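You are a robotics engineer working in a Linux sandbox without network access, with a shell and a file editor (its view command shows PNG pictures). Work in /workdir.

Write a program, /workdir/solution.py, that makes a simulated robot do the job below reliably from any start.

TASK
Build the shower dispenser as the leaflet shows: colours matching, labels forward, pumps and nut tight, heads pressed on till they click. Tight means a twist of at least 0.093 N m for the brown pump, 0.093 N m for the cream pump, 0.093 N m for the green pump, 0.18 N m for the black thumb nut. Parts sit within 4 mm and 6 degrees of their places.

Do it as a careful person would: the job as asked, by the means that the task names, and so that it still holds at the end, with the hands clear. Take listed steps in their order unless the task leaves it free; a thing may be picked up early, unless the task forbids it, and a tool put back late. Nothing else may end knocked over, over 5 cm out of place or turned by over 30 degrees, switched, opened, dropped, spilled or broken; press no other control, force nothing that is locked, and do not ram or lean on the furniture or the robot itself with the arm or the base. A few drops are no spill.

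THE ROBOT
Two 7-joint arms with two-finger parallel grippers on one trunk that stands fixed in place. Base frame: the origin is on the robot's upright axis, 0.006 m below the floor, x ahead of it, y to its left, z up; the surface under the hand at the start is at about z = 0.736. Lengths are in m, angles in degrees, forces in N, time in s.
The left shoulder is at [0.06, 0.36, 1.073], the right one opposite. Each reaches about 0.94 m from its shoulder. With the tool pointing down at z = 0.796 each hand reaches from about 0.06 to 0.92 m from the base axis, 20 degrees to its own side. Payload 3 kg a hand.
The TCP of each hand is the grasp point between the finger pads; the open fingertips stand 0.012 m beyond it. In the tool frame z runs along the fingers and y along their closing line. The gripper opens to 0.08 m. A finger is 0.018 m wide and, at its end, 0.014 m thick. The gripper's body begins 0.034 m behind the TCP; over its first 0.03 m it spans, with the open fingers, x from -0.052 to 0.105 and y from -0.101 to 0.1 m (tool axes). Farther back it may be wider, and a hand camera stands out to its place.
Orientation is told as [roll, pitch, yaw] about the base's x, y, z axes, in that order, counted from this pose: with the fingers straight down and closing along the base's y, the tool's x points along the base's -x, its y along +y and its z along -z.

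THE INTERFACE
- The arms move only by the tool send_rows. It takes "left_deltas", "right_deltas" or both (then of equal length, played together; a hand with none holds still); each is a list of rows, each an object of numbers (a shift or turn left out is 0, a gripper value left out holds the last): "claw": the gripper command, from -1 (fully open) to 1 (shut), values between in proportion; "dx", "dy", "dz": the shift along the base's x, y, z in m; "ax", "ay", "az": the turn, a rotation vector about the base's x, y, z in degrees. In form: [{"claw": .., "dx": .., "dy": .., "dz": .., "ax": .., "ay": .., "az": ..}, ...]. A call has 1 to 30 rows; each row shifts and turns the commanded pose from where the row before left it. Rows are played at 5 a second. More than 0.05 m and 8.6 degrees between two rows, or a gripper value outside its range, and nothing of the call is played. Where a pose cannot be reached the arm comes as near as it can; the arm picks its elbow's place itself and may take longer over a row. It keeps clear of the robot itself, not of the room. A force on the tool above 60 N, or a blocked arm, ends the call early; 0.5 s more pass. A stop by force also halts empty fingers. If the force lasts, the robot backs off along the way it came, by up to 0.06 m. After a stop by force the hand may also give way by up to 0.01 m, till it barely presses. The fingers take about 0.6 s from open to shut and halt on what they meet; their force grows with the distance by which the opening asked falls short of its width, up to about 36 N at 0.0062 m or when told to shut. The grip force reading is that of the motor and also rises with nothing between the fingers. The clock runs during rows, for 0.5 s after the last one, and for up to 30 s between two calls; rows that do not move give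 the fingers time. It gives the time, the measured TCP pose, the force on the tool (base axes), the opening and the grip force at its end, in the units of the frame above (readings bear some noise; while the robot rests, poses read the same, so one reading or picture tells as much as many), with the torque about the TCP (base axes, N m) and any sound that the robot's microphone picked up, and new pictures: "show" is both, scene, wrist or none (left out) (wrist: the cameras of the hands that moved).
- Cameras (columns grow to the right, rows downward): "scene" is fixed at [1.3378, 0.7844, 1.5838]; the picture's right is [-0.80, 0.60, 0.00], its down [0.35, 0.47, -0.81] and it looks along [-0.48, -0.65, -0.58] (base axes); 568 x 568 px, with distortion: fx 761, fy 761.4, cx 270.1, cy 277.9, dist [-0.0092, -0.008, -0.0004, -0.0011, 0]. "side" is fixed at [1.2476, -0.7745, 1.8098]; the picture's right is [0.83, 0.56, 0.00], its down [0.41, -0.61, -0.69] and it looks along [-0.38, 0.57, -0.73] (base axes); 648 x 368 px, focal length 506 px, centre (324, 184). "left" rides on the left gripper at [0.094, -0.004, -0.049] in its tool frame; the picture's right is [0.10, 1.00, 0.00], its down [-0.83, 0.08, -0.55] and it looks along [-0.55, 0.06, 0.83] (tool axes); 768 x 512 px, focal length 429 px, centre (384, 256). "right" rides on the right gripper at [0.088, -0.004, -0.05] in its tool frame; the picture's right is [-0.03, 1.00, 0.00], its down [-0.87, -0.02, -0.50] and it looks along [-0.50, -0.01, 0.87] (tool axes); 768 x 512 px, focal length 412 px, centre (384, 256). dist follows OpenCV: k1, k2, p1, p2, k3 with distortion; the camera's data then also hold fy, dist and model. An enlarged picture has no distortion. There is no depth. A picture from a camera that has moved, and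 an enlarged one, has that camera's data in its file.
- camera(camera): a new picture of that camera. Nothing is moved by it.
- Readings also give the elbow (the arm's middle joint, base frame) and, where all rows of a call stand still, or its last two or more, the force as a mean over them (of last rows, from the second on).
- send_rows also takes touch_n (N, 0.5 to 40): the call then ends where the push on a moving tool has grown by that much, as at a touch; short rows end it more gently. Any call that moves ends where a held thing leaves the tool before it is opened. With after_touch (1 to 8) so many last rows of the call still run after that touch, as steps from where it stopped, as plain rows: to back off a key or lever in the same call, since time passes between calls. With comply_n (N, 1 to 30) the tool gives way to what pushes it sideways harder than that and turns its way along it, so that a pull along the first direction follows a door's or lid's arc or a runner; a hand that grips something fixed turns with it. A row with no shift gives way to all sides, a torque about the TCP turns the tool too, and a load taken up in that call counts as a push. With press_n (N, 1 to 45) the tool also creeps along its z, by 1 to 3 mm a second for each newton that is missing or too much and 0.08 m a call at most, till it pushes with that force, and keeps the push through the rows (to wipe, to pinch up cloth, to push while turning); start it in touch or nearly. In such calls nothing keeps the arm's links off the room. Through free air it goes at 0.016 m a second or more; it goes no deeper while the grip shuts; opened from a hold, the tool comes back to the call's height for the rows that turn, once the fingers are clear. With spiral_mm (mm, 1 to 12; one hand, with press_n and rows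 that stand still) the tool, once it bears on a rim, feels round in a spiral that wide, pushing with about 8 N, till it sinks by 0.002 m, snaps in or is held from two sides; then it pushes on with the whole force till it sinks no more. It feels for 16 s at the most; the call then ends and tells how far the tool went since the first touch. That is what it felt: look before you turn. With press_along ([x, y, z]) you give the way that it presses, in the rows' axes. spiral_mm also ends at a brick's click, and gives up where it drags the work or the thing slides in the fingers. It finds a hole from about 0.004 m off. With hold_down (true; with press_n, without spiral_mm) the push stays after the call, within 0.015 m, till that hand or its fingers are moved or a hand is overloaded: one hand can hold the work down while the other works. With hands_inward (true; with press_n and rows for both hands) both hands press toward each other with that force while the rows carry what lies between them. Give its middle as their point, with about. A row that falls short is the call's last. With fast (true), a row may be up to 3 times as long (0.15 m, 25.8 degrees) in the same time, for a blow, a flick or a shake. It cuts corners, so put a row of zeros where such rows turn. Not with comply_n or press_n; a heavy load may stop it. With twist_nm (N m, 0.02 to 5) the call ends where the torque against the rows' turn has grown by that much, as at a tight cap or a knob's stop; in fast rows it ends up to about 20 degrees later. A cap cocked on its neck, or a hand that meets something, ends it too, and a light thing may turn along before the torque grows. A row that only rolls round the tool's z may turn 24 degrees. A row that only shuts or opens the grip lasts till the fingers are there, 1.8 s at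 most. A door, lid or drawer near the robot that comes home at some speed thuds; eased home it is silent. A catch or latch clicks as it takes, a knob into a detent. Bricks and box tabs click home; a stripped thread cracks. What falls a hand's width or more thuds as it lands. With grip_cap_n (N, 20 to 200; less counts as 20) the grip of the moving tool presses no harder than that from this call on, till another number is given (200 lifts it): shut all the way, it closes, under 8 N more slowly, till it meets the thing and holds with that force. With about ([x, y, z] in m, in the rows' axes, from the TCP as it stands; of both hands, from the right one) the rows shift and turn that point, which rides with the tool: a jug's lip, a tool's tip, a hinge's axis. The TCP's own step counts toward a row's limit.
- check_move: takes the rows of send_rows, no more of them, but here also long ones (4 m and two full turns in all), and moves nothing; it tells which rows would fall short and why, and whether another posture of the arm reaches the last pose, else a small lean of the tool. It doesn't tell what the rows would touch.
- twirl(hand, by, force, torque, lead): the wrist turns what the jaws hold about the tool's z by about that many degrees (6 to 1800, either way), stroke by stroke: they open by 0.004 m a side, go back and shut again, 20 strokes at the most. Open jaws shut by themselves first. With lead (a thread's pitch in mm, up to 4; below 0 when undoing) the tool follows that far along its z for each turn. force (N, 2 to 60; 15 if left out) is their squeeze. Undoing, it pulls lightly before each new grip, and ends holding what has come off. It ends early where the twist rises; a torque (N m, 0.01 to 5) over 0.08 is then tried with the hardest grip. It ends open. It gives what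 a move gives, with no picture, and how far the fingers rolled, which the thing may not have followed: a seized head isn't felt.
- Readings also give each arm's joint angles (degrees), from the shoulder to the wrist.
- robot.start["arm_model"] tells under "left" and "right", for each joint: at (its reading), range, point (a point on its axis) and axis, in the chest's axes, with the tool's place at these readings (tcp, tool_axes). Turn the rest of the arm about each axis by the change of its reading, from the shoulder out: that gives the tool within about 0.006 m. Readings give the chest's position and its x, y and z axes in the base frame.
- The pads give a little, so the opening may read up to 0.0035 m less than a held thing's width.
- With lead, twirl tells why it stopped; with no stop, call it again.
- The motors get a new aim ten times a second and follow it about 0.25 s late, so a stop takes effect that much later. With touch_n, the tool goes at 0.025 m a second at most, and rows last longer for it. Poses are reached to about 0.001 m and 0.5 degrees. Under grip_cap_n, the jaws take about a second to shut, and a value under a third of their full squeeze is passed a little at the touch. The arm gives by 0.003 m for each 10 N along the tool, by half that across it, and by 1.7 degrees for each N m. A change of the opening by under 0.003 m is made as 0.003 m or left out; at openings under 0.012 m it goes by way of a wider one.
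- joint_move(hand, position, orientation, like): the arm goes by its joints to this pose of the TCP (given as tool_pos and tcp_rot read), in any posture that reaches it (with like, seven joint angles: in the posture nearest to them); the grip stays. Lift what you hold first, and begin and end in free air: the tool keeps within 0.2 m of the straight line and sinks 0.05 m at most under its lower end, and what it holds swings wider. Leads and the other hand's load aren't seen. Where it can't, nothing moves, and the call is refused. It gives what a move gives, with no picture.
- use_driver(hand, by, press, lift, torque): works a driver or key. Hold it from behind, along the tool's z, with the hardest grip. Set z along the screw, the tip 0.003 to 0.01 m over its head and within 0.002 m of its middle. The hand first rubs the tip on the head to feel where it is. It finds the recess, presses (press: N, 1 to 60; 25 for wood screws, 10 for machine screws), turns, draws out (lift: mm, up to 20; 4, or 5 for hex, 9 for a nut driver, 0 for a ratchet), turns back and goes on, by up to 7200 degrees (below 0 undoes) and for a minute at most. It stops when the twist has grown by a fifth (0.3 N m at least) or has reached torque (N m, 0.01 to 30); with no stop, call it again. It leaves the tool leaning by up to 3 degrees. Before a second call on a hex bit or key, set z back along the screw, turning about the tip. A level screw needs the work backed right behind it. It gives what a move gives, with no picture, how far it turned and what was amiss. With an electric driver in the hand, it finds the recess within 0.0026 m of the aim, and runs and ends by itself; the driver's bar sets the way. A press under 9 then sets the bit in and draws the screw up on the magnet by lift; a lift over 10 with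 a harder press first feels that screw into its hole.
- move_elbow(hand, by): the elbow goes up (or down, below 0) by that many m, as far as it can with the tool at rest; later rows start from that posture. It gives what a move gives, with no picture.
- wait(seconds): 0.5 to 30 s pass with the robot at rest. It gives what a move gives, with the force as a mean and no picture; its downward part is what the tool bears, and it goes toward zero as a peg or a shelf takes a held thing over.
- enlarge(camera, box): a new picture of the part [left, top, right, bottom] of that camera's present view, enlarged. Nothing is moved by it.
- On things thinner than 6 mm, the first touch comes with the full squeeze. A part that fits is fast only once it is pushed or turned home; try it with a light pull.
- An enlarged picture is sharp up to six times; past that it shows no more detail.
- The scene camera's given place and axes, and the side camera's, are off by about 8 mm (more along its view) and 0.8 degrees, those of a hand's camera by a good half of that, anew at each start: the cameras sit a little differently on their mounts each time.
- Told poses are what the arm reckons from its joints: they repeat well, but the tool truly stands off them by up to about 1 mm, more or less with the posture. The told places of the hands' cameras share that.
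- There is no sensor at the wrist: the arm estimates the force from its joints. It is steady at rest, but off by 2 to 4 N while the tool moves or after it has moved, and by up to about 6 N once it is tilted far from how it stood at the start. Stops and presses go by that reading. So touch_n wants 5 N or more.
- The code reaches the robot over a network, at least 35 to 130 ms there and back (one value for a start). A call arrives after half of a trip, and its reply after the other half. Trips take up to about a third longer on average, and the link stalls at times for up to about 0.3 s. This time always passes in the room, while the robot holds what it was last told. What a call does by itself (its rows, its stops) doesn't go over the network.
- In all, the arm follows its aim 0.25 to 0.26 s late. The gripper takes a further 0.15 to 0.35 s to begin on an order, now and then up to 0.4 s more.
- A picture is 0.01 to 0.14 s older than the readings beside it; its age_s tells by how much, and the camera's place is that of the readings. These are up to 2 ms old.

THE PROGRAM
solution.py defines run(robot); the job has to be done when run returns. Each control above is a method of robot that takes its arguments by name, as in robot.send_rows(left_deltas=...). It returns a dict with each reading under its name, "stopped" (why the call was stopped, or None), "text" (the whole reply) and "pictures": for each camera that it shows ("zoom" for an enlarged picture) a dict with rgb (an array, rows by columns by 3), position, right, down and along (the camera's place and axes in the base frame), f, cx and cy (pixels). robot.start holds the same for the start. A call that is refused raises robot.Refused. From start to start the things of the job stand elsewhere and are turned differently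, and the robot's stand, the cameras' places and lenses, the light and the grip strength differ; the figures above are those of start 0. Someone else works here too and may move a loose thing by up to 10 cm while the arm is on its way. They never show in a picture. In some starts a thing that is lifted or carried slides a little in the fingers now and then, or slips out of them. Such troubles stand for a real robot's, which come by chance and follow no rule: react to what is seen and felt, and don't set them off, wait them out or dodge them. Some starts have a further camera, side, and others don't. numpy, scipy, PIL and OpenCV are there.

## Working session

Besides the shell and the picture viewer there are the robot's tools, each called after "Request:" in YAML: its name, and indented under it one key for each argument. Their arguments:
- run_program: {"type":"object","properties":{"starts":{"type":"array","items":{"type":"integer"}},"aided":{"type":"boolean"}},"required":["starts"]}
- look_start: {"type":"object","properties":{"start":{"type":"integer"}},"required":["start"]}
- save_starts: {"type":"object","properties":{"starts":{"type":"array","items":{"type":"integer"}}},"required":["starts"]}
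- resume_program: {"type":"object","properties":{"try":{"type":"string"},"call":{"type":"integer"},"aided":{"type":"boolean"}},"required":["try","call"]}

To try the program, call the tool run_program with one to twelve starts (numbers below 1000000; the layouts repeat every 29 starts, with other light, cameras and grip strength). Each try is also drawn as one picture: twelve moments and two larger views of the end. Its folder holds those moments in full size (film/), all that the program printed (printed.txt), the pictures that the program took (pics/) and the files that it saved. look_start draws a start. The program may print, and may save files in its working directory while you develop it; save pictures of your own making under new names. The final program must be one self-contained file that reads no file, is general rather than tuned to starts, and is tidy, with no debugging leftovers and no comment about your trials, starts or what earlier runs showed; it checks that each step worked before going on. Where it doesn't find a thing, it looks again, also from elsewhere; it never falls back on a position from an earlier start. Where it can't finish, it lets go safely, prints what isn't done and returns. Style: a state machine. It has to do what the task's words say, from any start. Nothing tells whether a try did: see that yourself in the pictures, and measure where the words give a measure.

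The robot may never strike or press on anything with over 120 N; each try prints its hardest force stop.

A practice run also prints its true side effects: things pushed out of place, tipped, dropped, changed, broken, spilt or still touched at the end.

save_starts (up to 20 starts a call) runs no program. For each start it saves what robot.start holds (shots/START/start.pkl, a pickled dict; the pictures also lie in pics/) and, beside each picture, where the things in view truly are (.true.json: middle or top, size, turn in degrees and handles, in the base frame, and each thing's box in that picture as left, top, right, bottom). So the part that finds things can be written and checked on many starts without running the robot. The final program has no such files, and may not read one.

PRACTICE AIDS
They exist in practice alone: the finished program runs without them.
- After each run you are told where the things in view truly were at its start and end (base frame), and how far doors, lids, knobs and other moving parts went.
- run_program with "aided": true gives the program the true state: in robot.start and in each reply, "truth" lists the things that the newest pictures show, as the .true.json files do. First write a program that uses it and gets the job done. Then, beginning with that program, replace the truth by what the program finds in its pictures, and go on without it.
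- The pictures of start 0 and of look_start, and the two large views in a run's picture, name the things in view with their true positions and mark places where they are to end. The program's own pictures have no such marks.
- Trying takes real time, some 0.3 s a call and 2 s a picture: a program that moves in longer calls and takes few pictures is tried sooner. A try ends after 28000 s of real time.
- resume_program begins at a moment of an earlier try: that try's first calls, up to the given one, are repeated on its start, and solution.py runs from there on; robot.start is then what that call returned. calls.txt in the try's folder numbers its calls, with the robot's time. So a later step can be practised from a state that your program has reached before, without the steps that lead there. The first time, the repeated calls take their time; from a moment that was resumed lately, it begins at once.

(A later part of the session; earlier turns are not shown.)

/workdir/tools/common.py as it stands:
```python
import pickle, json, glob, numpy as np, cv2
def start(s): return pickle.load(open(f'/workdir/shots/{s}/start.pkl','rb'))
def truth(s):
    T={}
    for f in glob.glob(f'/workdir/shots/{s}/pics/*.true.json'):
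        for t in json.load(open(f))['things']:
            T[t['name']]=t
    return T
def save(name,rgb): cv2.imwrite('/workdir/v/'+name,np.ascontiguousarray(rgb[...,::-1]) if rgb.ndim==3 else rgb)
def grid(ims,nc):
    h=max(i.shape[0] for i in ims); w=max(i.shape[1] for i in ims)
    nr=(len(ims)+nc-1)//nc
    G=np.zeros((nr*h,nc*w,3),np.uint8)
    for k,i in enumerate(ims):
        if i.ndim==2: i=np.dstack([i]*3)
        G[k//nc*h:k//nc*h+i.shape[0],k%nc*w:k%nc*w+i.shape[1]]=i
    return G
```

```bash
cd /workdir; sed -n 1,400p src/f_plan.py
```

```text
from e_arm import *
# ---------------------------------------------------------------- planning

ANY_LEAN = np.arange(-170, 181, 10)
LEAST_GAP, GRAZE = 0.6 * MM, -3 * MM  # the gap that a move leaves, and the overlap that is risked as a last resort
RAKE_OPENING, STEP_IN = 8 * MM, np.array([0.04 * Z])
EASING = 0.037  # how far the leaflet or the board's end is slid where it is in the way
# How high over its seat a part starts its way down, and how far the tool may lean from its axis then.
RISE = {"bottle": 0.055, "pump": 0.085, "plate": 0.045, "nut": 0.032, "head": 0.036}
SEAT_LEAN = {"bottle": 25, "pump": 100, "plate": 22, "nut": 7, "head": 13}


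def hold(point, width, cost, closings=ALL_ROUND, leans=ANY_LEAN, backs=(3,), rolls=(0,), cants=(0,)):
    """Ways to take a part at a point (mm, degrees). The tool is turned round the part's axis, canted towards one
    finger, leant round its closing line, rolled round its own axis, and kept so far back."""
    closing, lean, back, roll, cant = np.array(list(itertools.product(closings, leans, backs, rolls, cants)), float).T
    poses = turn(Z, closing) @ turn(X, cant) @ turn(Y, lean) @ pose(TOOL_DOWN) @ turn(Z, roll)
    return np.array(point), poses @ shift(np.outer(-back * MM, Z)), width, cost + 0.03 * np.abs(back - backs[0])


HOLDS = {
    "bottle": [hold((0, 0, MOUTH), 21.6, 0, leans=(0, -10, 10, -20, 20), backs=(2, 4)),
               hold((0, 0, SHOULDER), 45, 0.5, SQUARE, np.arange(-30, 31, 10), (-8, 0)),
               *(hold((0, 0, z), 45, cost, SQUARE, np.arange(-130, 131, 10), (4, 14, 22))
                 for z, cost in ((25, 1), (42, 0.7), (60, 0.7)))],
    "pump": [hold((0, 0, COLLAR / 2), 29.7, 0, backs=(2, 5)),
             hold((0, 0, 13), 29.7, 0.3, leans=np.arange(-50, 51, 10), backs=[5]),
             *(hold((0, 0, COLLAR / 2), width, cost, leans=(-90, 90), backs=[back], rolls=(-roll, roll))
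               for roll, width, back, cost in ((90, COLLAR, 20, 1.5), (70, 24.5, 20, 2.5), (50, 29, 20, 2.5),
                                               (20, 33, 9, 1.5))),
             *(hold((0, 0, z), width, cost) for z, width, cost in
               ((29, 13.1, 1.2), (37, 6.3, 1.2), (42, 6.3, 1.5), (-12, 11.3, 0.8), (-16, 11.3, 1.2),
                (-38, 3.8, 2), (-50, 3.8, 2.3), (-62, 3.8, 2.6)))],
    "plate": [*(hold((x, LIP_Y, LIP), 2, (x / 55) ** 2, (0, 180), np.arange(-40, 41, 5), (0, 1, 2, 3))
                for x in (0, -31, 31, -55, 55)),
              *(hold((x, LIP_Y, LIP), 2, SLIDING_ONLY, (0, 180), np.arange(-45, 46, 5), (2, 6), cants=(0, -15, 15))
                for x in (-85, 85))],
    "nut": [hold((0, 0, 9.6), 23.2, 0, backs=(4, 6)), hold((0, 0, 13), 23.2, 0.3, backs=(4, 6)),
            hold((0, 0, 13), 23.2, 1.2, leans=np.arange(-50, 51, 5), backs=[10])],
    "head": [*(hold((0, 0, z), 24.1, cost, backs=(5, 2, 7)) for z, cost in ((HEAD / 2, 0), (14, 0.3), (3, 0.6))),
             hold((0, 0, 14), 24.1, 1.2, leans=np.arange(-50, 51, 5), backs=[10]),
             hold((0, 0, HEAD / 2), 28, 2, backs=[7], cants=(-22, 22)),
             hold((0, 0, HEAD / 2), 29, 3.5, backs=(5, 9), cants=(-45, 45, -68, 68)),
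             hold((0, -25, 14), 6.3, 1.5, (90, 270), backs=(2, 5)),
             hold((0, -13.5, 10), 51, 1.2, (0, 180, -12, 12, 168, 192), backs=(3, 7), cants=(0, -22, 22))],
}


@dataclass
class Grips:
    """Poses of the tool in a part's own frame, each with its width and cost."""
    poses: np.ndarray
    widths: np.ndarray
    costs: np.ndarray

    def __getitem__(self, index):
        return Grips(self.poses[index], self.widths[index], self.costs[index])

    @property
    def leans(self):
        return angle(self.poses[..., :3, 2], -Z)


@dataclass
class Move:
    """One way to take a part and set it down. entry is the tool's pose in the part's frame before the fingers shut.
    The ways are offsets of the tool from where it grips or lets go."""
    hand: Hand
    grip: Grips
    cost: float
    pick_posture: np.ndarray
    entry: np.ndarray = None
    opening: float = 0.0
    way_in: np.ndarray = None
    way_out: np.ndarray = None
    purpose: str = None
    goal: np.ndarray = None
    way_down: np.ndarray = None
    way_back: np.ndarray = None
    place_posture: np.ndarray = None


@cache
def grips_of(kind, shape, scale):
    found = [(shift(point * scale) @ poses, np.full(len(poses), width * scale), costs)
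             for point, poses, width, costs in HOLDS[kind]]
    grips = Grips(*map(np.concatenate, zip(*found)))
    return grips[tool_room(grips.poses, grips.widths + 2 * MM, Obstacles(shape.skin)) > LEAST_GAP]


@cache
def rakes(depth):
    """Tool poses for pushing along x: the lowest so many metres of the fingers are just behind and above the origin."""
    leans = np.concatenate([turn(Y, np.arange(-48, 49, 12)), turn(X, (-24, -12, 12, 24))])
    turns = (turn(Z, SQUARE)[:, None] @ leans @ pose(TOOL_DOWN)).reshape(-1, 4, 4)
    fingers = np.vstack(pads(RAKE_OPENING))
    x, y, z = np.moveaxis(apply(turns, fingers[:, :3]) + np.outer(fingers[:, 3], X - Z), -1, 0)
    low = z < z.min(1, keepdims=True) + depth
    return shift(-np.c_[x.max(1, where=low, initial=-1), y.mean(1, where=low), z.min(1)]) @ turns


def way_room(tools, widths, ways, obstacles):
    """The least gap that the gripper leaves on a way from each pose."""
    room, widths = np.full(len(tools), Obstacles.FAR), np.broadcast_to(widths, len(tools))
    for offset in along(ways):
        hopeful = room > LEAST_GAP
        moved = (shift(offset) @ tools)[hopeful]
        room[hopeful] = np.minimum(room[hopeful], tool_room(moved, widths[hopeful], obstacles))
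    return room


def ways_back(tools, widths, obstacles):
    """For each pose, a clear way between it and free air for the open gripper, and the gap on that way."""
    back = -tools[:, :3, 2]
    ways, room = np.zeros((len(tools), 1, 3)), np.zeros(len(tools))
    for direction in (back, back * 0 + Z, unit(back * [1, 1, 0.15])):
        todo = room <= LEAST_GAP
        ways[todo, 0] = 0.05 * direction[todo]
        room[todo] = way_room(tools[todo], np.broadcast_to(widths, len(tools))[todo], ways[todo], obstacles)
    return ways, room


def tightness(room):
    return np.where(room > LEAST_GAP, 1.5 * np.exp(-room / (2.5 * MM)), np.inf)


def stroke(hands, tools, costs, opening, way, obstacles):
    """The cheapest move that sets the tool down at one of these poses and takes it along a way; or None."""
    keep = np.flatnonzero(way_room(tools, opening, np.vstack([way, way[-1] + STEP_IN]), obstacles) > 1.5 * MM)
    keep, moves = keep[np.argsort(costs[keep])[:100]], []
    for hand in hands:
        above, strain = hand.reach_along(tools[keep], [STEP_IN, way], obstacles)
        moves += [Move(hand, None, cost, posture, tool, opening, STEP_IN, way)
                  for tool, cost, posture in zip(tools[keep], costs[keep] + strain, above) if cost < np.inf]
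    return min(moves, key=lambda move: move.cost, default=None)


class Planner:
    """Finds a hand, a grip and clear ways to bring one part nearer to its seat."""

    def __init__(self, scene, hands, part, place=None, others=None, hasty=False):
        self.scene, self.hands, self.part = scene, hands, part
        self.others = others or scene.obstacles(without=[part])
        self.holder = next((hand for hand in hands if hand.load is part and place is None), None)
        self.builder = min(hands, key=lambda hand: norm(hand.chain.points[0] - scene.seat(part)[:3, 3]))
        self.place, self.hasty = part.pose if place is None else place, hasty
        if part.round and 20 < tilt(self.place) < 160 and not self.holder:
            self.place = frame(self.place[:3, 2], Z, self.place[:3, 3])

    def supposing(self, place):
        """A planner that tries only the plain ways of taking the part, from another place."""
        return Planner(self.scene, self.hands, self.part, place, self.others, hasty=True)

    # -- taking the part

    @cached_property
    def everything(self):
        return Obstacles(np.vstack([self.others.points, apply(self.place, self.part.shape.skin)]), self.scene.ground)

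    def gaps_along(self, place, way):
        skin = apply(place, self.part.shape.rough_skin)
        return self.scene.clearance(skin + along(way, 0.006)[:, None], [self.part])

    def exits(self):
        """Ways on which the part itself comes free."""
        if tilt(self.place) < 25 and self.place[2, 3] > self.scene.ground(self.place[:3, 3]) + 5 * MM \
                and self.scene.holds(self.place[:3, 3]):
            return [np.outer([0.01, RISE[self.part.kind]], unit(self.place[:3, 2] + Z))]
        ways = [np.array([0.01 * Z, 0.06 * Z])]
        if self.hasty:
            return ways
        ways += [np.array([0.01 * (Z + side), 0.05 * (Z + side)]) for side in 0.6 * compass(ALL_ROUND[::3])]
        ways += [np.array([0.004 * Z + 0.002 * side, 0.02 * Z + length * side])
                 for length in (0.06, 0.12) for side in compass(ALL_ROUND[::2])]
        exits = []
        for way in ways:
            gaps = self.gaps_along(self.place, np.vstack([way, way[-1] + 0.06 * Z]))
            if gaps.min() > min(gaps[0], 0) - 0.5 * MM and gaps[-3:].min() > 5 * MM and gaps[5:].min() > MM:
                exits.append((norm(way[-1, :2]) - 8 * gaps.mean(), way))
        return [way for _, way in sorted(exits, key=lambda item: item[0])[:12]]

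    @cached_property
    def picks(self):
        """The first halves of all moves, the cheapest first."""
        if self.holder:
            grip = Grips(inverse(self.holder.hold), self.holder.width + 2 * MM, self.holder.grip.costs)
            return [Move(self.holder, grip, 0.0, self.holder.posture)]
        grips = grips_of(self.part.kind, self.part.shape, self.scene.unit)
        grips = grips[grips.costs < (1 if self.hasty else SLIDING_ONLY)]
        grips = grips[angle((self.place @ grips.poses)[:, :3, 2], -Z) < 72]
        grips = grips[tool_room(self.place @ grips.poses, grips.widths + 5 * MM, self.others) > LEAST_GAP]
        tools, count = self.place @ grips.poses, len(grips.costs)
        costs, openings, ways_in = np.full(count, np.inf), np.zeros(count), np.zeros((count, 1, 3))
        for spare, extra in ((0.012, 0), (0.005, 0.8)):
            todo = np.isinf(costs)
            openings[todo] = grips.widths[todo] + spare
            ways_in[todo], room = ways_back(tools[todo], openings[todo], self.everything)
            costs[todo] = tightness(room) + extra
        ways_out, squeeze = np.zeros((count, 2, 3)), np.full(count, np.inf)
        for rank, way in enumerate(self.exits()):
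            todo = np.flatnonzero(np.isfinite(costs) & (squeeze > 0.1 + 0.03 * rank))
            cost = tightness(way_room(tools[todo], grips.widths[todo], way, self.others)) + 0.03 * rank
            better = cost < squeeze[todo]
            ways_out[todo[better]], squeeze[todo[better]] = way, cost[better]
        costs = np.maximum(costs, squeeze) + grips.costs + (angle(tools[:, :3, 2], -Z) / 70) ** 2 + self.scene.dread(tools)
        keep, picks = np.flatnonzero(np.isfinite(costs)), []
        for hand in self.hands:
            above, strain = hand.reach_along(tools[keep], [ways_in[keep], ways_out[keep]], self.others)
            picks += [Move(hand, grips[k], cost, posture, grips.poses[k], openings[k], ways_in[k], ways_out[k])
                      for k, cost, posture in zip(keep, costs[keep] + strain, above) if cost < np.inf]
        return sorted(picks, key=lambda pick: pick.cost)

    @property
    def pick_cost(self):
        return self.picks[0].cost if self.picks else np.inf

    # -- setting it down

    def cheapest(self, purpose, goals, goal_costs, rise, dislike):
        """The cheapest move to any of the goals and that goal's number. dislike(grip) adds to a grip's cost."""
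        ranked = sorted(((pick.cost + dislike(pick.grip), pick) for pick in self.picks), key=lambda item: item[0])
        best, least, tried, way_down = (None, None), np.inf, set(), np.array([rise * Z])
        for cost, pick in ranked:
            if cost + goal_costs.min(initial=np.inf) + 0.3 + 0.03 * len(tried) >= least or len(tried) > 120:
                break
            hand, grip = pick.hand, pick.grip
            key = (hand.name, *(grip.poses[2] if self.part.round else grip.poses[:3]).round(2).ravel())
            if key in tried:
                continue
            tried.add(key)
            tools = goals @ grip.poses
            lean = angle(tools[:, :3, 2], -Z)
            total = cost + goal_costs + (lean / 90) ** 2
            keep = np.flatnonzero((lean < 102) & hand.near(tools) & (total < least))
            keep = keep[tool_room(tools[keep], grip.widths + 8 * MM, self.others) > LEAST_GAP]
            keep = keep[np.argsort(total[keep])[:80]]
            ways, room = ways_back(tools[keep], grip.widths + 8 * MM, self.others)
            room = np.minimum(room, way_room(tools[keep], grip.widths, way_down, self.others))
            keep, ways, room = (values[room > LEAST_GAP] for values in (keep, ways, room))
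            above, strain = hand.reach_along(tools[keep], [way_down, ways], self.others)
            total = total[keep] + tightness(room) + strain + self.scene.dread(tools[keep])
            total += 0.08 * np.abs(above - pick.pick_posture).max(1, initial=0)
            if total.min(initial=np.inf) < least:
                k, least = total.argmin(), total.min()
                best = replace(pick, cost=least, purpose=purpose, goal=goals[keep[k]], way_down=way_down,
                               way_back=ways[k], place_posture=above[k]), keep[k]
        return best

    def leading_on(self, purpose, goals, rests, costs, rise, sequel, dislike=lambda grip: 0):
        """A cheap move to one of the goals, such that sequel() finds a next move from where the part then rests."""
        for _ in range(2 if self.hasty else 5):
            move, k = self.cheapest(purpose, goals, costs, rise, dislike)
            if not move or sequel(self.supposing(rests[k])):
                return move
            steps = difference(rests, rests[k])
            alike = (norm(steps[:, 3:]) < 0.8) | (self.part.round and tilt(rests[k]) < 20)
            costs = costs + np.where(alike & (norm(steps[:, :3]) < 0.04), np.inf, 0.3 * alike)
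        return None

    def to_seat(self):
        part = self.part
        seat = shift(Z * PUMP_PERCH * self.scene.unit * (part.kind == "pump")) @ self.scene.seat(part)
        goals = seat @ turn(Z, np.arange(0, 360, 15) if part.round else [0])

        def dislike(grip):
            weak = grip.costs > (0.9 if part.kind in ("bottle", "plate") else 0.5)
            askew = part.kind == "head" and abs(grip.poses[1, 1]) > 0.3
            return np.inf if grip.leans > SEAT_LEAN[part.kind] or weak or askew else grip.leans / 60

        return self.cheapest("seat", goals, np.zeros(len(goals)), RISE[part.kind], dislike)[0]

    def to_rack(self):
        holes = self.scene.at(RACK_HOLES)
        depths = np.outer(np.r_[np.arange(-65, -12, 4), 8], Z) * self.scene.unit
        holes = holes[self.scene.clearance(holes[:, None] + depths, [self.part, self.scene.fixture]) > 6 * MM]
        drop, spin, hole = box((0, 8, 22), np.arange(0, 360, 20), range(len(holes))).reshape(-1, 3).T
        rests = shift(holes[hole.astype(int)]) @ turn(Z, spin)
        goals = shift(np.outer(drop * MM, Z)) @ rests

        def dislike(grip):
            out_of_sight = apply(inverse(grip.poses), self.part.core)[0] < -0.015
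            return 2.0 * out_of_sight

        return self.leading_on("rack", goals, rests, drop / 20, RISE["pump"], Planner.to_seat, dislike)

    def spot_costs(self, points, radius=0.02):
        """How unfit places are for the part: too near other things, or too far from the arms that need it."""
        def distance(height):
            standing = self.others.points[self.others.points[:, 2] > self.scene.fixture.pose[2, 3] + height]
            return cKDTree(thinned(standing[:, :2], 0.003)).query(points[:, :2])[0]

        def stretch(hands):
            return np.min([norm((points - hand.chain.points[0])[:, :2]) for hand in hands], axis=0)

        room = distance(MM) - radius
        takers = {pick.hand for pick in self.picks if pick.cost < self.pick_cost + 2} or self.hands
        return (2 * np.exp(-room / 0.02) + 3 * np.exp(-distance(0.035) / 0.05)
                + sum(15 * np.clip(stretch(hands) - 0.73, 0, None) for hands in (takers, [self.builder])))

    def spots(self, radius):
        """Free places with their costs: on the board and, for small parts, on top of the rack or the fitted plate."""
        scene, inset, plate = self.scene, radius / MM + 10, self.scene.parts["plate", "steel"]
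        cells = scene.at(box(np.arange(BOARD_X[0] + inset, BOARD_X[1] - inset, 10),
                             np.arange(BOARD_Y[0] + inset, BOARD_Y[1] - inset, 10), [0]))
        costs, found = self.spot_costs(cells, radius) + 0.2 * scene.random.random(len(cells)), []
        for _ in range(16):
            found.append((cells[costs.argmin()], costs.min()))
            costs[norm(cells - found[-1][0]) < 0.06] = np.inf
        if self.part.kind in ("nut", "head"):
            found += [(ledge, 3.5) for ledge in scene.at((RACK_HOLES[1:] + RACK_HOLES[:-1]) / 2)]
            if scene.parts["nut", "black"].done:
                found += [(ledge, 3.5) for ledge in apply(plate.pose, box((-52, 52), [40], [PLATE]) * scene.unit)]
        spots, costs = map(np.array, zip(*found))
        turns = (turn(Z, ALL_ROUND[::3])[:, None] @ turn(Y, np.array([0, -0.75, 0.75]) * min(SEAT_LEAN[self.part.kind], 40)))
        tools = (shift(spots + 0.02 * Z)[:, None, None] @ turns @ pose(TOOL_DOWN)).reshape(-1, 4, 4)
        able = tool_room(tools, 0.04, self.others) > LEAST_GAP
        able[able] = np.isfinite(self.builder.reach(tools[able], self.others)[1])
        costs += 2.5 * ~able.reshape(len(spots), -1).any(1)
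        return [(spots[k], costs[k]) for k in np.argsort(costs)[:7]]

    def to_spot(self, up, sequel):
        """A move that sets the part on a free spot, with this direction of its own upward."""
        if not self.picks:
            return None
        shape, goals, rests, costs = self.part.shape, [], [], []
        spins, now = turn(Z, ALL_ROUND[::3]), self.place[2, :3]
        lie = swing(up, Z) @ shift(-shape.middle)
        slants = [slant for slant in (0, 10, 20) if slant == 0 or (angle(now, up) > 50 and self.part.kind != "bottle")]
        for spot, cost in self.spots(min(norm(apply(lie, shape.corners)[:, :2]).max(), 0.042)):
            for slant, drop in itertools.product(slants, (0, 0.005)):
                leaning = turn(lie[:3, :3] @ np.cross(now, up) + 1e-9 * X, slant) @ lie
                rest, goal = (shift(spot + Z * (rise - apply(way, shape.corners)[:, 2].min())) @ spins @ way
                              for way, rise in ((lie, 0), (leaning, drop)))
                skins = apply(rest, shape.rough_skin)
                free = np.minimum(*(self.others.gaps(skins + rise * Z, 0.0) for rise in (0.012, 0.04))) > 0.0105
                goals, rests = goals + list(goal[free]), rests + list(rest[free])
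                costs += [cost + 80 * drop + slant / 30] * free.sum()
        return self.leading_on("spot", *map(np.array, (goals, rests, costs)), 0.04, sequel) if goals else None

    def to_stand(self):
        """A move after which the part stands ready for its seat."""
        return self.to_rack() if self.part.kind == "pump" else self.to_spot(Z, Planner.to_seat)

    def onward(self):
        return self.to_seat() or self.to_stand()

    def aside(self, sequel=onward):
        """A move that lays the part on a free spot: much as it lies now, or on its side if it is upside down."""
        now = self.place[2, :3]
        sides = compass(np.array({"bottle": SQUARE, "head": (14, 166)}.get(self.part.kind, ALL_ROUND[::3])))
        if self.part.kind == "plate" or (tilt(self.place) < 45 and self.part.kind != "pump"):
            return self.to_spot(Z, sequel)
        if self.part.round and 20 < tilt(self.place) < 160:
            return self.to_spot(unit(now * [1, 1, 0]), sequel)
        nearest = sides[np.argsort(angle(sides, now))[:1 + (tilt(self.place) > 150)]]
        return next(filter(None, (self.to_spot(side, sequel) for side in nearest)), None)

    # -- sliding it

    def slides(self, purpose, tools, costs, opening, place, bearings=np.nan, rise=0.0):
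        """Moves that slide the part from a place, with the tool at one of these poses; the most promising first.
        A pose with a bearing serves only for that direction."""
        able = np.any([hand.near(tools) for hand in self.hands], axis=0)
        able[able] = way_room(tools[able], opening, STEP_IN, self.everything) > LEAST_GAP
        able[able] = np.min([hand.reach(tools[able], self.others)[1] for hand in self.hands], axis=0) < np.inf
        costs, place = costs + self.scene.dread(tools), shift(rise * Z) @ place
        ends = np.concatenate([length * compass(ALL_ROUND) for length in (0.02, 0.03, 0.06, 0.1, 0.16)])
        ends = ends[np.argsort(3 * norm(ends) + self.spot_costs(apply(place, self.part.core) + ends))]
        while len(ends):
            end, ends = ends[0], ends[1:]
            keep = able & ~(np.abs(wrap(bearings - heading(end))) > 5)
            if not keep.any():
                continue
            gaps = self.gaps_along(place, end[None] + 0.3 * MM * Z)
            if gaps.min() < np.clip(gaps[0], -3 * MM, 0) - MM:
                continue
            move = stroke(self.hands, tools[keep], costs[keep], opening, np.array([0 * Z, end]) + rise * Z, self.others)
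            if move:
                ends = ends[norm(ends - end) > 0.25 * norm(end)]
                yield replace(move, purpose=purpose, entry=inverse(self.place) @ move.entry, goal=shift(end) @ place)

    @cached_property
    def pushes(self):
        """Moves that set the fingertips down behind the part and push it."""
        skin, centre = apply(self.place, self.part.shape.skin), apply(self.place, self.part.core)
        place, bearings, anchors, found = self.place, ALL_ROUND, [centre], []
        if self.part.kind == "plate":
            bearings = bearings[np.abs(compass(bearings) @ place[:3, 0]) < 0.4]
            anchors = apply(place, box(np.arange(-68, 69, 17), [LIP_Y], [0]) * self.scene.unit)
            if tilt(place) > 1:
                place = shift(np.r_[place[:2, 3], self.scene.fixture.pose[2, 3]]) @ turn(Z, heading(place[:3, 0]))
        for bearing, anchor, depth in itertools.product(bearings, anchors, (0.007, 0.011, 0.02)):
            lane = shift(anchor) @ turn(Z, bearing)
            ahead, askew = apply(inverse(lane), skin), abs(apply(inverse(lane), centre)[1])
            ahead = ahead[np.abs(ahead[:, 1]) < 0.02]
            level = min(ahead[:, 2].max(), ahead[:, 2].min() + 0.03) - depth
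            tools = lane @ shift([ahead[ahead[:, 2] > level, 0].min() - 3 * MM, 0, level]) @ rakes(depth)
            found.append((tools, angle(tools[:, :3, 2], -Z) / 60 + 30 * askew + 0.007 / depth, [bearing] * len(tools)))
        tools, costs, bearings = map(np.concatenate, zip(*found))
        return list(itertools.islice(self.slides("rake", tools, costs, RAKE_OPENING, place, bearings), 10))
```

```bash
cd /workdir/dev; OPENBLAS_NUM_THREADS=1 python rp.py 037_start20 66 68 77 83
```

```text
(no output)
```

View /workdir/v/a.png

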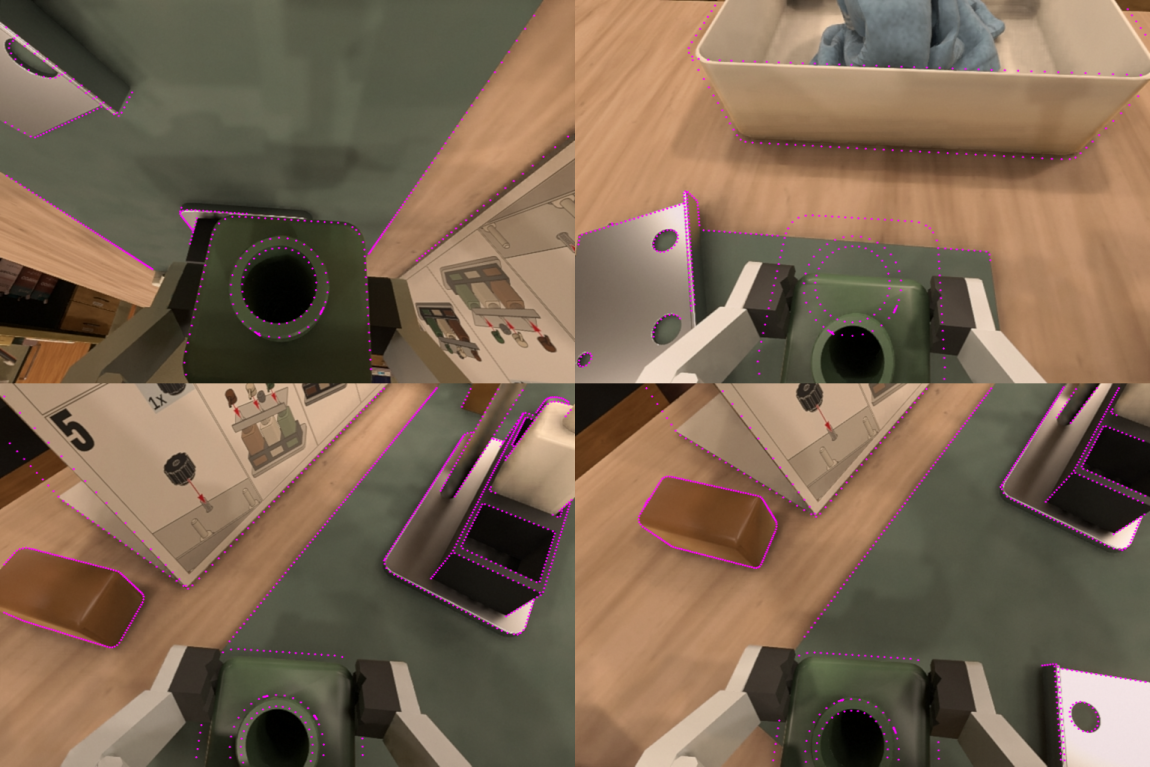

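```bash
cd /workdir; python tools/lg.py 037_start22 -q | cut -c1-150 | head -150
```

```text
4 PLAN bhe spot right lean 0 w 24.0 cost 1.5 [ 0. 0. 21.]
17 PLAN gbo seat right lean 0 w 21.5 cost 0.6 [ 0. 0. 96.]
23 INSER gbo misfit 0.2 0.5 0.1 False pecks 1
30 PLAN cbo seat right lean 0 w 21.5 cost 0.8 [ 0. 0. 96.]
36 INSER cbo misfit 1.1 35.6 0.2 False pecks 7
36 Trouble: the cream bottle does not go into its place
39 PLAN cbo seat right lean 1 w 21.9 cost 1.3 [ 1. -2. 99.]
42 INSER cbo misfit 0.4 6.8 0.4 False pecks 3
49 PLAN bbo spot right lean 80 w 44.9 cost 3.5 [ 4. 0. 43.]
60 PLAN bbo seat right lean 0 w 21.5 cost 0.7 [ 0. 0. 96.]
66 INSER bbo misfit 0.8 0.8 0.1 False pecks 1
73 PLAN bpu rack left lean 90 w 29.6 cost 2.2 [0. 5. 8.]
79 INSER bpu misfit 365.9 -15.5 0.3 False pecks 1
84 PLAN bpu seat left lean 0 w 29.6 cost 1.0 [ 0. 0. 18.]
90 INSER bpu misfit 1.4 7.5 0.2 False pecks 3
92 SCREW bpu misfit 1.7 2.4 0.0 cpu 0
98 PLAN cpu rack left lean 80 w 29.6 cost 4.1 [-1. 5. 9.]
104 INSER cpu misfit 305.5 -15.4 0.3 False pecks 1
109 PLAN cpu seat left lean 0 w 29.6 cost 0.9 [ 0. 0. 18.]
115 INSER cpu misfit 0.3 6.9 0.1 False pecks 1
117 SCREW cpu misfit 1.2 2.8 0.0 cpu 0
123 PLAN gpu seat left lean 30 w 29.6 cost 4.1 [ 0. 2. 17.]
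129 INSER gpu misfit 0.2 6.2 0.2 False pecks 2
131 SCREW gpu misfit 1.3 3.3 0.0 cpu 0
137 PLAN spl seat right lean 0 w 2.0 cost 1.0 [ 31. -22. 18.]
143 INSER spl misfit 0.8 -0.4 0.2 False pecks 1
150 PLAN bnu spot left lean 35 w 23.1 cost 8.8 [-6. 1. 21.]
161 PLAN bnu seat right lean 0 w 23.1 cost 1.1 [ 0. 0. 16.]
167 INSER bnu misfit 0.5 6.3 0.2 False pecks 1
169 SCREW bnu misfit 1.9 0.8 0.0 cpu 0
175 PLAN ghe seat left lean 0 w 24.0 cost 0.8 [ 0. 0. 16.]
181 INSER ghe misfit 0.6 2.1 0.2 False pecks 1
182 #679 l [0.0, 0.0, -45.0] {touch_n: 22} z 0.8714 F [-2.7, 0.4, 1.1] w 22.6 g 45.8 STOP row 6: touch | heard: snap
190 PLAN bhe seat right lean 0 w 24.0 cost 0.7 [ 0. 0. 16.]
196 INSER bhe misfit 0.4 1.5 0.1 False pecks 1
197 #721 r [0.0, 0.0, -45.0] {touch_n: 22} z 0.8709 F [-1.5, 0.0, 2.3] w 22.8 g 46.0 STOP row 5: touch | heard: snap
204 PLAN che spot left lean 20 w 50.9 cost 4.7 [ -2. -14. 17.]
208 #748 l joint   z 0.9210 F [-1.4, 0.3, 0.1] w 0.0 g 0.0 STOP stopped: the held thing left the tool | heard: thud
208 Trouble: the cream head slipped out of the fingers
211 SEARC che tilt 179.7/180 err [-1.1 0.9 0.1] yaw -0.3 cpu 2
215 PLAN che cpu 10
218 Trouble: the fingers did not get the cream head
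226 PLAN che spot left lean 160 w 24.0 cost 3.1 [-1. 1. -2.] cpu 16
237 PLAN che rake right [ -0. -20. 0.] cpu 45
243 PLAN che rake right [ 10. -59. 0.] cpu 58
249 PLAN che spot right lean 170 w 24.0 cost 3.6 [ 1. 1. -4.] cpu 15
260 PLAN che spot right lean 110 w 24.0 cost 2.2 [6. 2. 1.]
271 PLAN che spot right lean 110 w 24.0 cost 2.2 [6. 2. 1.]
282 PLAN che spot right lean 110 w 24.0 cost 2.4 [6. 2. 1.]
293 PLAN che spot right lean 110 w 24.0 cost 2.2 [6. 2. 1.]
304 PLAN che spot right lean 110 w 24.0 cost 2.3 [6. 2. 1.]
306 #967 r [0.0, 0.0, 50.0] {touch_n: 15} z 0.7854 F [-1.7, 1.1, -0.5] w 0.0 g 35.6 STOP row 2: the held thing left the tool |
306 Trouble: the cream head slipped out of the fingers
310 Not done: cream head
310 END t=2514 real 3338
```

```bash
cd /workdir; sed -n 400,570p src/f_plan.py; cat dev/t31.py
```

```text
        return list(itertools.islice(self.slides("rake", tools, costs, RAKE_OPENING, place, bearings), 10))

    def rake(self):
        """A move that pushes the part to where it can be taken."""
        costs = [0.5 * move.cost + self.supposing(move.goal).pick_cost for move in self.pushes]
        return self.pushes[np.argmin(costs)] if np.isfinite(costs).any() else None

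    def nudge(self):
        """A move that at least pushes the part to a better place."""
        return next((move for move in self.pushes if self.gain(move) > 0.1), None)

    def shove(self):
        """A move that pinches an end of a lying pump, or of the plate's lip, and drags the part to where it can be
        lifted. The fingers may stand askew: the part then swivels as they shut."""
        grips = grips_of(self.part.kind, self.part.shape, self.scene.unit)
        handles = {"pump": box([0], [0], (-50, 37)), "plate": box((-85, 85), [LIP_Y], [LIP])}.get(self.part.kind, ())
        sunk = self.scene.fixture.pose[2, 3] - apply(self.place, self.part.shape.corners)[:, 2].min()
        for yaw, handle in itertools.product((0, 15, -15, 30, -30, 45, -45), handles):
            pivot = apply(self.place, handle * self.scene.unit)
            place = about(pivot, turn(Z, yaw)) @ self.place
            tools = place @ grips.poses[grips.widths < 8 * MM]
            tools = tools[(norm(tools[:, :3, 3] - pivot) < 0.015) & (angle(tools[:, :3, 2], -Z) < 48)]
            moves = self.slides("shove", tools, angle(tools[:, :3, 2], -Z) / 40, 0.018 + 0.0006 * abs(yaw), place,
                                rise=sunk + 2 * MM if sunk > 3 * MM else 0)
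            moves = list(itertools.islice(moves, 25))
            picks = [len(Planner(self.scene, self.hands, self.part, move.goal, self.others).picks) for move in moves]
            if any(picks):
                return moves[np.argmax(picks)]
        return None

    # -- choosing

    def gain(self, move):
        return np.subtract(*self.spot_costs(apply(np.array([self.place, move.goal]), self.part.core)))

    def to_room(self):
        """A move that lays the part on a free spot, whether or not a next move is in sight from there."""
        return self.aside(bool) or self.to_spot(self.place[2, :3], bool)

    def anywhere(self):
        """Any move that takes the part to where there is more room, or nearer to the arms."""
        move = self.to_room()
        if self.holder or (move and self.gain(move) > 0.5):
            return move
        ways = [self.rake] if move else [self.shove, self.rake] if self.part.kind == "pump" else [self.rake, self.shove]
        return next(filter(None, (way() for way in ways)), move)

    def best(self, barred=()):
        """The move that brings the part nearest to its seat, leaving out some purposes; or None."""
        ways = {"seat": self.to_seat, "rack": self.to_stand, "aside": self.aside, "anywhere": self.anywhere}
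        return next(filter(None, (way() for purpose, way in ways.items() if purpose not in barred)), None)


class Coaxer(Planner):
    """A planner for a part that no plain grip fits. It bends grips, ways out and postures at random,
    and keeps what gains room."""

    GIVE = np.array([6 * MM, 3 * MM, 2 * MM, 0.35, 0.15, 0.35])

    def bent(self, hand, grips, genes):
        """The moves that rows of genes stand for, and the gaps that they leave. A row holds the grip's bend (6),
        the fingers' spare opening (1), the slant of the way (3) and the posture (7), which is mended in place."""
        chain, (bends, spare, slants) = hand.chain, np.split(genes[:, :10].clip(-1, 1, genes[:, :10]), (6, 7), 1)
        entries = grips.poses @ nudged(shift(MM * Z), bends * self.GIVE)
        tools, openings = self.place @ entries, grips.widths + (11 + 7 * spare[:, 0]) * MM
        ways, postures = 0.06 * unit(0.3 * Z - tools[:, :3, 2] + slants), genes[:, 10:]
        skin = apply(self.place, self.part.shape.skin[::len(self.part.shape.skin) // 60])
        gaps, others, everything = [ways[:, 2] / 3], self.others.close_by(), self.everything.close_by()
        for share in (0, 0.15, 0.4, 0.7, 1):
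            moved = shift(share * ways) @ tools
            gaps.append(tool_room(moved, openings, everything, -0.02) - 3 * MM * share)
            if share > 0:
                gaps.append(others.gaps(skin + share * ways[:, None], 2 * MM * share))
            if share in (0, 1):
                postures = chain.solve(moved, postures, 5)[0]
                genes[:, 10:] = genes[:, 10:] if share else postures
                gaps += [hand.limb_room(postures, others) - MM, (1.5 - chain.strain(postures).clip(0, 4)) * 4 * MM,
                         3 * MM - 4 * apart(chain.forward(postures), moved, 1, 300)]
        return (entries, openings, ways[:, None], postures), np.transpose(gaps)

    def bred(self, hand, grips):
        """The picks of one hand. Each grip is improved on its own, and the worse ones are given up by and by."""
        def faults():
            shortfall = (2.5 * MM - self.bent(hand, grips[lines], genes)[1]).clip(0)
            return (shortfall.max(1) + 0.3 * norm(shortfall)) / MM + 0.4 * norm(genes[:, :6]) + 0.3 * grips.costs[lines]

        random, lines = self.scene.random, np.arange(len(grips.costs))
        postures = hand.chain.postures_for(self.place @ grips.poses, random.normal(0, 0.7, len(lines)))[0]
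        genes = np.c_[np.zeros((len(lines), 10)), postures]
        for count in np.geomspace(200, 5, 60).astype(int):
            order = np.argsort(faults())
            best = order[np.sort(np.unique(lines[order], return_index=True)[1])][:count]
            lines, genes = (np.resize(values[best], (len(best) + 200, *values.shape[1:])) for values in (lines, genes))
            genes[len(best):] += (random.normal(size=(200, 17)) * np.repeat([1, 0.3], [10, 7])
                                  * np.exp(random.uniform(-3.3, -0.5, (200, 1))))
        grips = grips[lines[:len(best)]]
        moves, gaps = self.bent(hand, grips, genes[:len(best)])
        return [(gap, Move(hand, grips[k], 6 + grips.costs[k] - gap / MM, posture, entry, opening, way, way))
                for k, (gap, entry, opening, way, posture) in enumerate(zip(gaps.min(1), *moves))]

    @cached_property
    def brood(self):
        grips = grips_of(self.part.kind, self.part.shape, self.scene.unit)
        grips = grips[(angle((self.place @ grips.poses)[:, :3, 2], -Z) < 75) & (grips.costs < SLIDING_ONLY)]
        grips = replace(grips, costs=grips.costs + 3 * self.scene.dread(self.place @ grips.poses))
        grips = grips[tool_room(self.place @ grips.poses, grips.widths, self.others, -0.02) > -0.02]
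        within = [(hand, grips[hand.near(self.place @ grips.poses)]) for hand in self.hands]
        return [found for hand, near in within if len(near.costs) for found in self.bred(hand, near)]

    def leaving(self, least_gap):
        return sorted((pick for gap, pick in self.brood if gap > least_gap), key=lambda pick: pick.cost)

    @cached_property
    def picks(self):
        return self.leaving(LEAST_GAP)

    def graze(self):
        """A move on which the hand may lightly touch what stands round the part."""
        self.picks = self.leaving(GRAZE)
        return self.to_room()


def easing(scene, hands, part):
    """The leaflet or the board and a move that slides it a little, such that the part can then be taken; or None."""
    options = []
    if scene.leaflet:
        place, corners = scene.leaflet.pose, scene.leaflet.shape.corners
        face = (0.6 * corners[corners[:, 1].argmin()] + 0.4 * corners[corners[:, 2].argmax()]) * [0, 1, 1]
        options.append((scene.leaflet, apply(place, face), place[:3, 1], place @ shift(EASING * Y)))
    for side in (-1, 1):
        place, bar, pivot = scene.fixture.pose, *scene.at([RACK_HOLES[1] - [0, 21.5 * side, 11], [-160, -30, 0]])
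        swivel = about(pivot, turn(Z, side * np.degrees(EASING / norm(bar - pivot))))
        options.append((scene.fixture, bar, side * place[:3, 1], swivel @ place))
    for planner, (body, point, direction, goal) in itertools.product((Planner, Coaxer), options):
        step, riders, way = difference(body.pose, goal), scene.riders(body), np.array([(EASING + 3 * MM) * direction])
        tools = shift(point - 3 * MM * direction) @ turn(Z, heading(direction)) @ rakes(0.011)
        tools = tools[way_room(tools, RAKE_OPENING, STEP_IN, scene.obstacles()) > LEAST_GAP]
        move = stroke(hands, tools, angle(tools[:, :3, 2], -Z) / 60, RAKE_OPENING, way, scene.obstacles([body, *riders]))
        if move and body not in scene.eased:
            body.move(step, riders)
            helps = planner(scene, hands, part).pick_cost < np.inf
            body.move(-step, riders)
            if helps:
                return body, replace(move, goal=goal)
    return None


def boxed_in(scene, hands, part):
    """Whether a part will be much harder to take once the parts before it are in their seats."""
    earlier = {other: scene.seat(other) for other in scene.parts.values()
               if STEPS.index(other.kind) <= STEPS.index(part.kind) and other is not part}
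    if part.kind == STEPS[0] or norm(part.centre - scene.holder.middle) > 0.3:
        return False
    later = Planner(scene.supposing(earlier), hands, part).pick_cost
    return later > 2.5 and later >= Planner(scene.supposing(dict.fromkeys(earlier)), hands, part).pick_cost + 1


def hindrance(scene, hands, part):
    """A loose part that keeps this one from being taken and can be taken itself, or None."""
    near = [other for other in scene.loose() if other is not part and norm(other.centre - part.centre) < 0.25]
    gone = dict.fromkeys(near)
    if Planner(scene.supposing(gone), hands, part).picks:
        for other in sorted(near, key=lambda other: -norm(other.centre - part.centre)):
            del gone[other]
            if not Planner(scene.supposing(gone), hands, part).picks:
                if Planner(scene, hands, other).picks:
                    return other
                gone[other] = None
    return None
"""replay of in-hand gauges against truth"""
from rp import *
import g_job,collections
def test(names,verbose=False):
  E=collections.defaultdict(list); t0=time.time()
  for name in names:
    R=Run(name); hold=None
    for k,(st,d) in enumerate(R.snaps):
      if st=='grasp': hold=None
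      if st not in('gauge','aim'): continue
      vs=R.views(k)
      for v in vs[:1]+vs[1:][-1:]:
        j=R.job(k); h=v.hand; p=h.load
        if not p: continue
        h.pose=v.tool; h.picture=lambda:v
        if hold is not None: h.hold=hold
        else: h.illusion=None
        j.eyes.gauge(h); e=err(p,v); hold=h.hold
        x=(norm(e[0][:2]),abs(e[2]-e[3]),0 if p.round or e[3]>45 else abs(e[1])); E[p.kind].append(x)
        if verbose and (x[0]>2.2 or x[1]>2.2 or x[2]>2): print(name,k,st,p.name,'lean %.0f'%h.grip.leans,*e,'agr %.2f'%agreement(p,[v],j.scene.bodies([p]),0.7*MM))
  print(*[f'{k} {len(v)} {np.sqrt(np.mean(np.square(v),0)).round(2)} {np.max(v,0).round(1)}' for k,v in E.items()],'%.0fs'%(time.time()-t0),sep='\n')
if __name__=='__main__':
  for a in sys.argv[1:]:
    test([a],True)
```

```bash
cd /workdir; python tools/lg.py 037_start22 200 310 | cut -c1-170; python tools/lg.py 037_start22 260 270 -v | grep -v "joint  " | cut -c1-170
```

```text
200 JUDGE bhe DONE
202 INSPE che tilt 0.0/0 err [-1. 0.5 0.6] yaw 0.5
204 PLAN che spot left lean 20 w 50.9 cost 4.7 [ -2. -14. 17.]
205 APPRO che tilt 0.0/0 err [-1. 0.5 0.6] yaw 0.5 cpu 0
207 GAUGE che tilt 0.1/0 err [-0.7 -0.1 1.1] yaw 0.3 hold [ 0.1 0.3 -0.1 -0.1 0.1 -0. ]
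208 #748 l joint   z 0.9210 F [-1.4, 0.3, 0.1] w 0.0 g 0.0 STOP stopped: the held thing left the tool | heard: thud
208 Trouble: the cream head slipped out of the fingers
211 SEARC che tilt 179.7/180 err [-1.1 0.9 0.1] yaw -0.3 cpu 2
212 INSPE che tilt 179.7/180 err [-0.5 0.5 -0.6] yaw -0.4
215 PLAN che cpu 10
216 CONTR che spot left lean 160 w 24.0 cost 6.1 [ 2. -1. -4.] SWIVEL cpu 24
217 APPRO che tilt 179.7/180 err [ 0.1 0.5 -0.6] yaw -1.0 cpu 0
218 Trouble: the fingers did not get the cream head
221 INSPE che tilt 178.9/180 err [-1.4 0.1 0.3] yaw 0.4
223 INSPE che tilt 179.3/180 err [-1.3 0.3 0.5] yaw 0.3
226 PLAN che spot left lean 160 w 24.0 cost 3.1 [-1. 1. -2.] cpu 16
227 APPRO che tilt 179.3/180 err [-1.4 0.6 0.5] yaw 0.1 cpu 0
229 GAUGE che tilt 179.0/180 err [-0.8 0.7 -0.1] yaw 0.0 hold [ 0.1 -0.7 0.2 -0. -0.9 0.1]
231 AIM che tilt 179.5/179 err [0.2 0.2 0. ] yaw 0.6 hold [-0.1 -0.3 -0.2 -0.4 -1.3 -0. ]
234 INSPE che tilt 178.9/180 err [-0.7 0.2 1. ] yaw -0.2
237 PLAN che rake right [ -0. -20. 0.] cpu 45
238 APPRO che tilt 178.9/180 err [-0.3 -1.3 1. ] yaw -0.2 cpu 0
240 INSPE che tilt 179.5/180 err [ 0. -0.6 -0.2] yaw -0.1
243 PLAN che rake right [ 10. -59. 0.] cpu 58
244 APPRO che tilt 179.5/180 err [ 0. -0.6 -0.2] yaw -0.1 cpu 0
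246 INSPE che tilt 179.7/180 err [-0.2 0.4 0.1] yaw -0.4
249 PLAN che spot right lean 170 w 24.0 cost 3.6 [ 1. 1. -4.] cpu 15
250 APPRO che tilt 179.7/180 err [-0.9 0.4 0.1] yaw 0.4 cpu 0
252 GAUGE che tilt 179.1/180 err [-0.5 -0.5 -0.8] yaw 0.7 hold [ 0.3 -0.3 0. -0.4 -0.6 0.5]
254 AIM che tilt 110.1/109 err [ 0. 0. -0.1] yaw 0.8 hold [ 0.1 -0.2 -0.5 0.1 -0.8 -0. ]
257 INSPE che tilt 97.3/98 err [-0.4 0.3 -0.5] yaw 0.2
260 PLAN che spot right lean 110 w 24.0 cost 2.2 [6. 2. 1.]
261 APPRO che tilt 97.3/98 err [ 0. 0.2 -0.5] yaw 0.4 cpu 0
263 GAUGE che tilt 100.9/102 err [-0.8 0.2 -0.5] yaw 0.1 hold [ 0.2 -0.6 -0.1 -1.9 -3.3 2.6]
265 AIM che tilt 90.6/91 err [-0.4 0.2 -0.6] yaw 1.7 hold [-0.1 -0.1 -0.3 -2.2 -3.8 2.4]
268 INSPE che tilt 97.2/98 err [-0.1 -0. -0.5] yaw 0.6
271 PLAN che spot right lean 110 w 24.0 cost 2.2 [6. 2. 1.]
272 APPRO che tilt 97.2/98 err [-0. 0.5 -0.5] yaw 0.9 cpu 0
274 GAUGE che tilt 98.2/98 err [-0.9 0.8 0.2] yaw -3.2 hold [-0.2 -0. 0.2 0.2 1. 1.2]
276 AIM che tilt 89.9/90 err [-0.4 0.7 -0.3] yaw -1.9 hold [-0. 0.3 0.3 0.7 0.6 1.4]
279 INSPE che tilt 96.5/98 err [-0.1 0.2 -0.4] yaw 3.1
282 PLAN che spot right lean 110 w 24.0 cost 2.4 [6. 2. 1.]
283 APPRO che tilt 96.5/98 err [-0.2 0. -0.4] yaw 3.2 cpu 0
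285 GAUGE che tilt 97.3/98 err [ 0.1 0.5 -1. ] yaw 1.6 hold [ 0.3 -0.4 0.1 -1.3 -0.5 2.5]
287 AIM che tilt 90.4/90 err [-0.2 0.1 -0.7] yaw 0.7 hold [ 0.4 0. 0.6 -1.2 -0.9 2.5]
290 INSPE che tilt 98.1/98 err [-0.1 0.2 -0.1] yaw -1.9
293 PLAN che spot right lean 110 w 24.0 cost 2.2 [6. 2. 1.]
294 APPRO che tilt 98.1/98 err [-0.2 0.8 -0.1] yaw -1.5 cpu 0
296 GAUGE che tilt 99.5/99 err [-0.3 0.7 0.5] yaw -4.6 hold [-0.1 0.3 -0.2 0.1 1. 3.9]
298 AIM che tilt 89.4/90 err [-1. 0.8 -0.1] yaw 2.4 hold [-0.3 1.4 0.1 1.3 0.6 2.2]
301 INSPE che tilt 96.5/98 err [-0.6 0.2 -0.7] yaw 3.6
304 PLAN che spot right lean 110 w 24.0 cost 2.3 [6. 2. 1.]
305 APPRO che tilt 96.5/98 err [-0.3 0.2 -0.7] yaw 4.5 cpu 0
306 #967 r [0.0, 0.0, 50.0] {touch_n: 15} z 0.7854 F [-1.7, 1.1, -0.5] w 0.0 g 35.6 STOP row 2: the held thing left the tool |
306 Trouble: the cream head slipped out of the fingers
310 Not done: cream head
310 END t=2514 real 3338
260 PLAN che spot right lean 110 w 24.0 cost 2.2 [6. 2. 1.]
261 #877 r  {w: 36.0} z 0.7995 F [-1.0, -0.8, -1.0] w 36.2 g 0.0  |
261 APPRO che tilt 97.3/98 err [ 0. 0.2 -0.5] yaw 0.4 cpu 0
262 #879 r [11.9, -4.8, -48.5] {touch_n: 7} z 0.7505 F [-2.2, 0.3, 0.8] w 36.2 g 0.1  |
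262 #880 r  {w: 0.0} z 0.7517 F [-2.3, -0.3, 2.3] w 22.6 g 46.4  |
262 #881 r [0.0, 0.0, 10.0] {touch_n: 15} z 0.7615 F [-0.2, -0.1, -1.8] w 22.6 g 45.9  |
262 #882 r [0.0, 0.0, 50.0] {touch_n: 15} z 0.8108 F [-0.2, 0.2, -0.9] w 22.6 g 46.0  |
263 GAUGE che tilt 100.9/102 err [-0.8 0.2 -0.5] yaw 0.1 hold [ 0.2 -0.6 -0.1 -1.9 -3.3 2.6]
265 AIM che tilt 90.6/91 err [-0.4 0.2 -0.6] yaw 1.7 hold [-0.1 -0.1 -0.3 -2.2 -3.8 2.4]
266 #888 r [-0.0, -0.2, -0.1]  z 0.7961 F [-1.1, -0.9, 0.6] w 22.6 g 46.3  |
266 #889 r [0.0, 0.0, -41.0] {touch_n: 6} z 0.7552 F [-0.7, 0.0, -0.7] w 22.6 g 45.8  |
267 #890 r  {w: 32.0} z 0.7551 F [0.0, -0.6, -1.8] w 32.6 g 0.1  |
267 #891 r [-8.9, 15.4, 46.7] {touch_n: 15} z 0.8019 F [0.0, 0.0, -1.6] w 32.6 g 0.2  |
268 INSPE che tilt 97.2/98 err [-0.1 -0. -0.5] yaw 0.6
```

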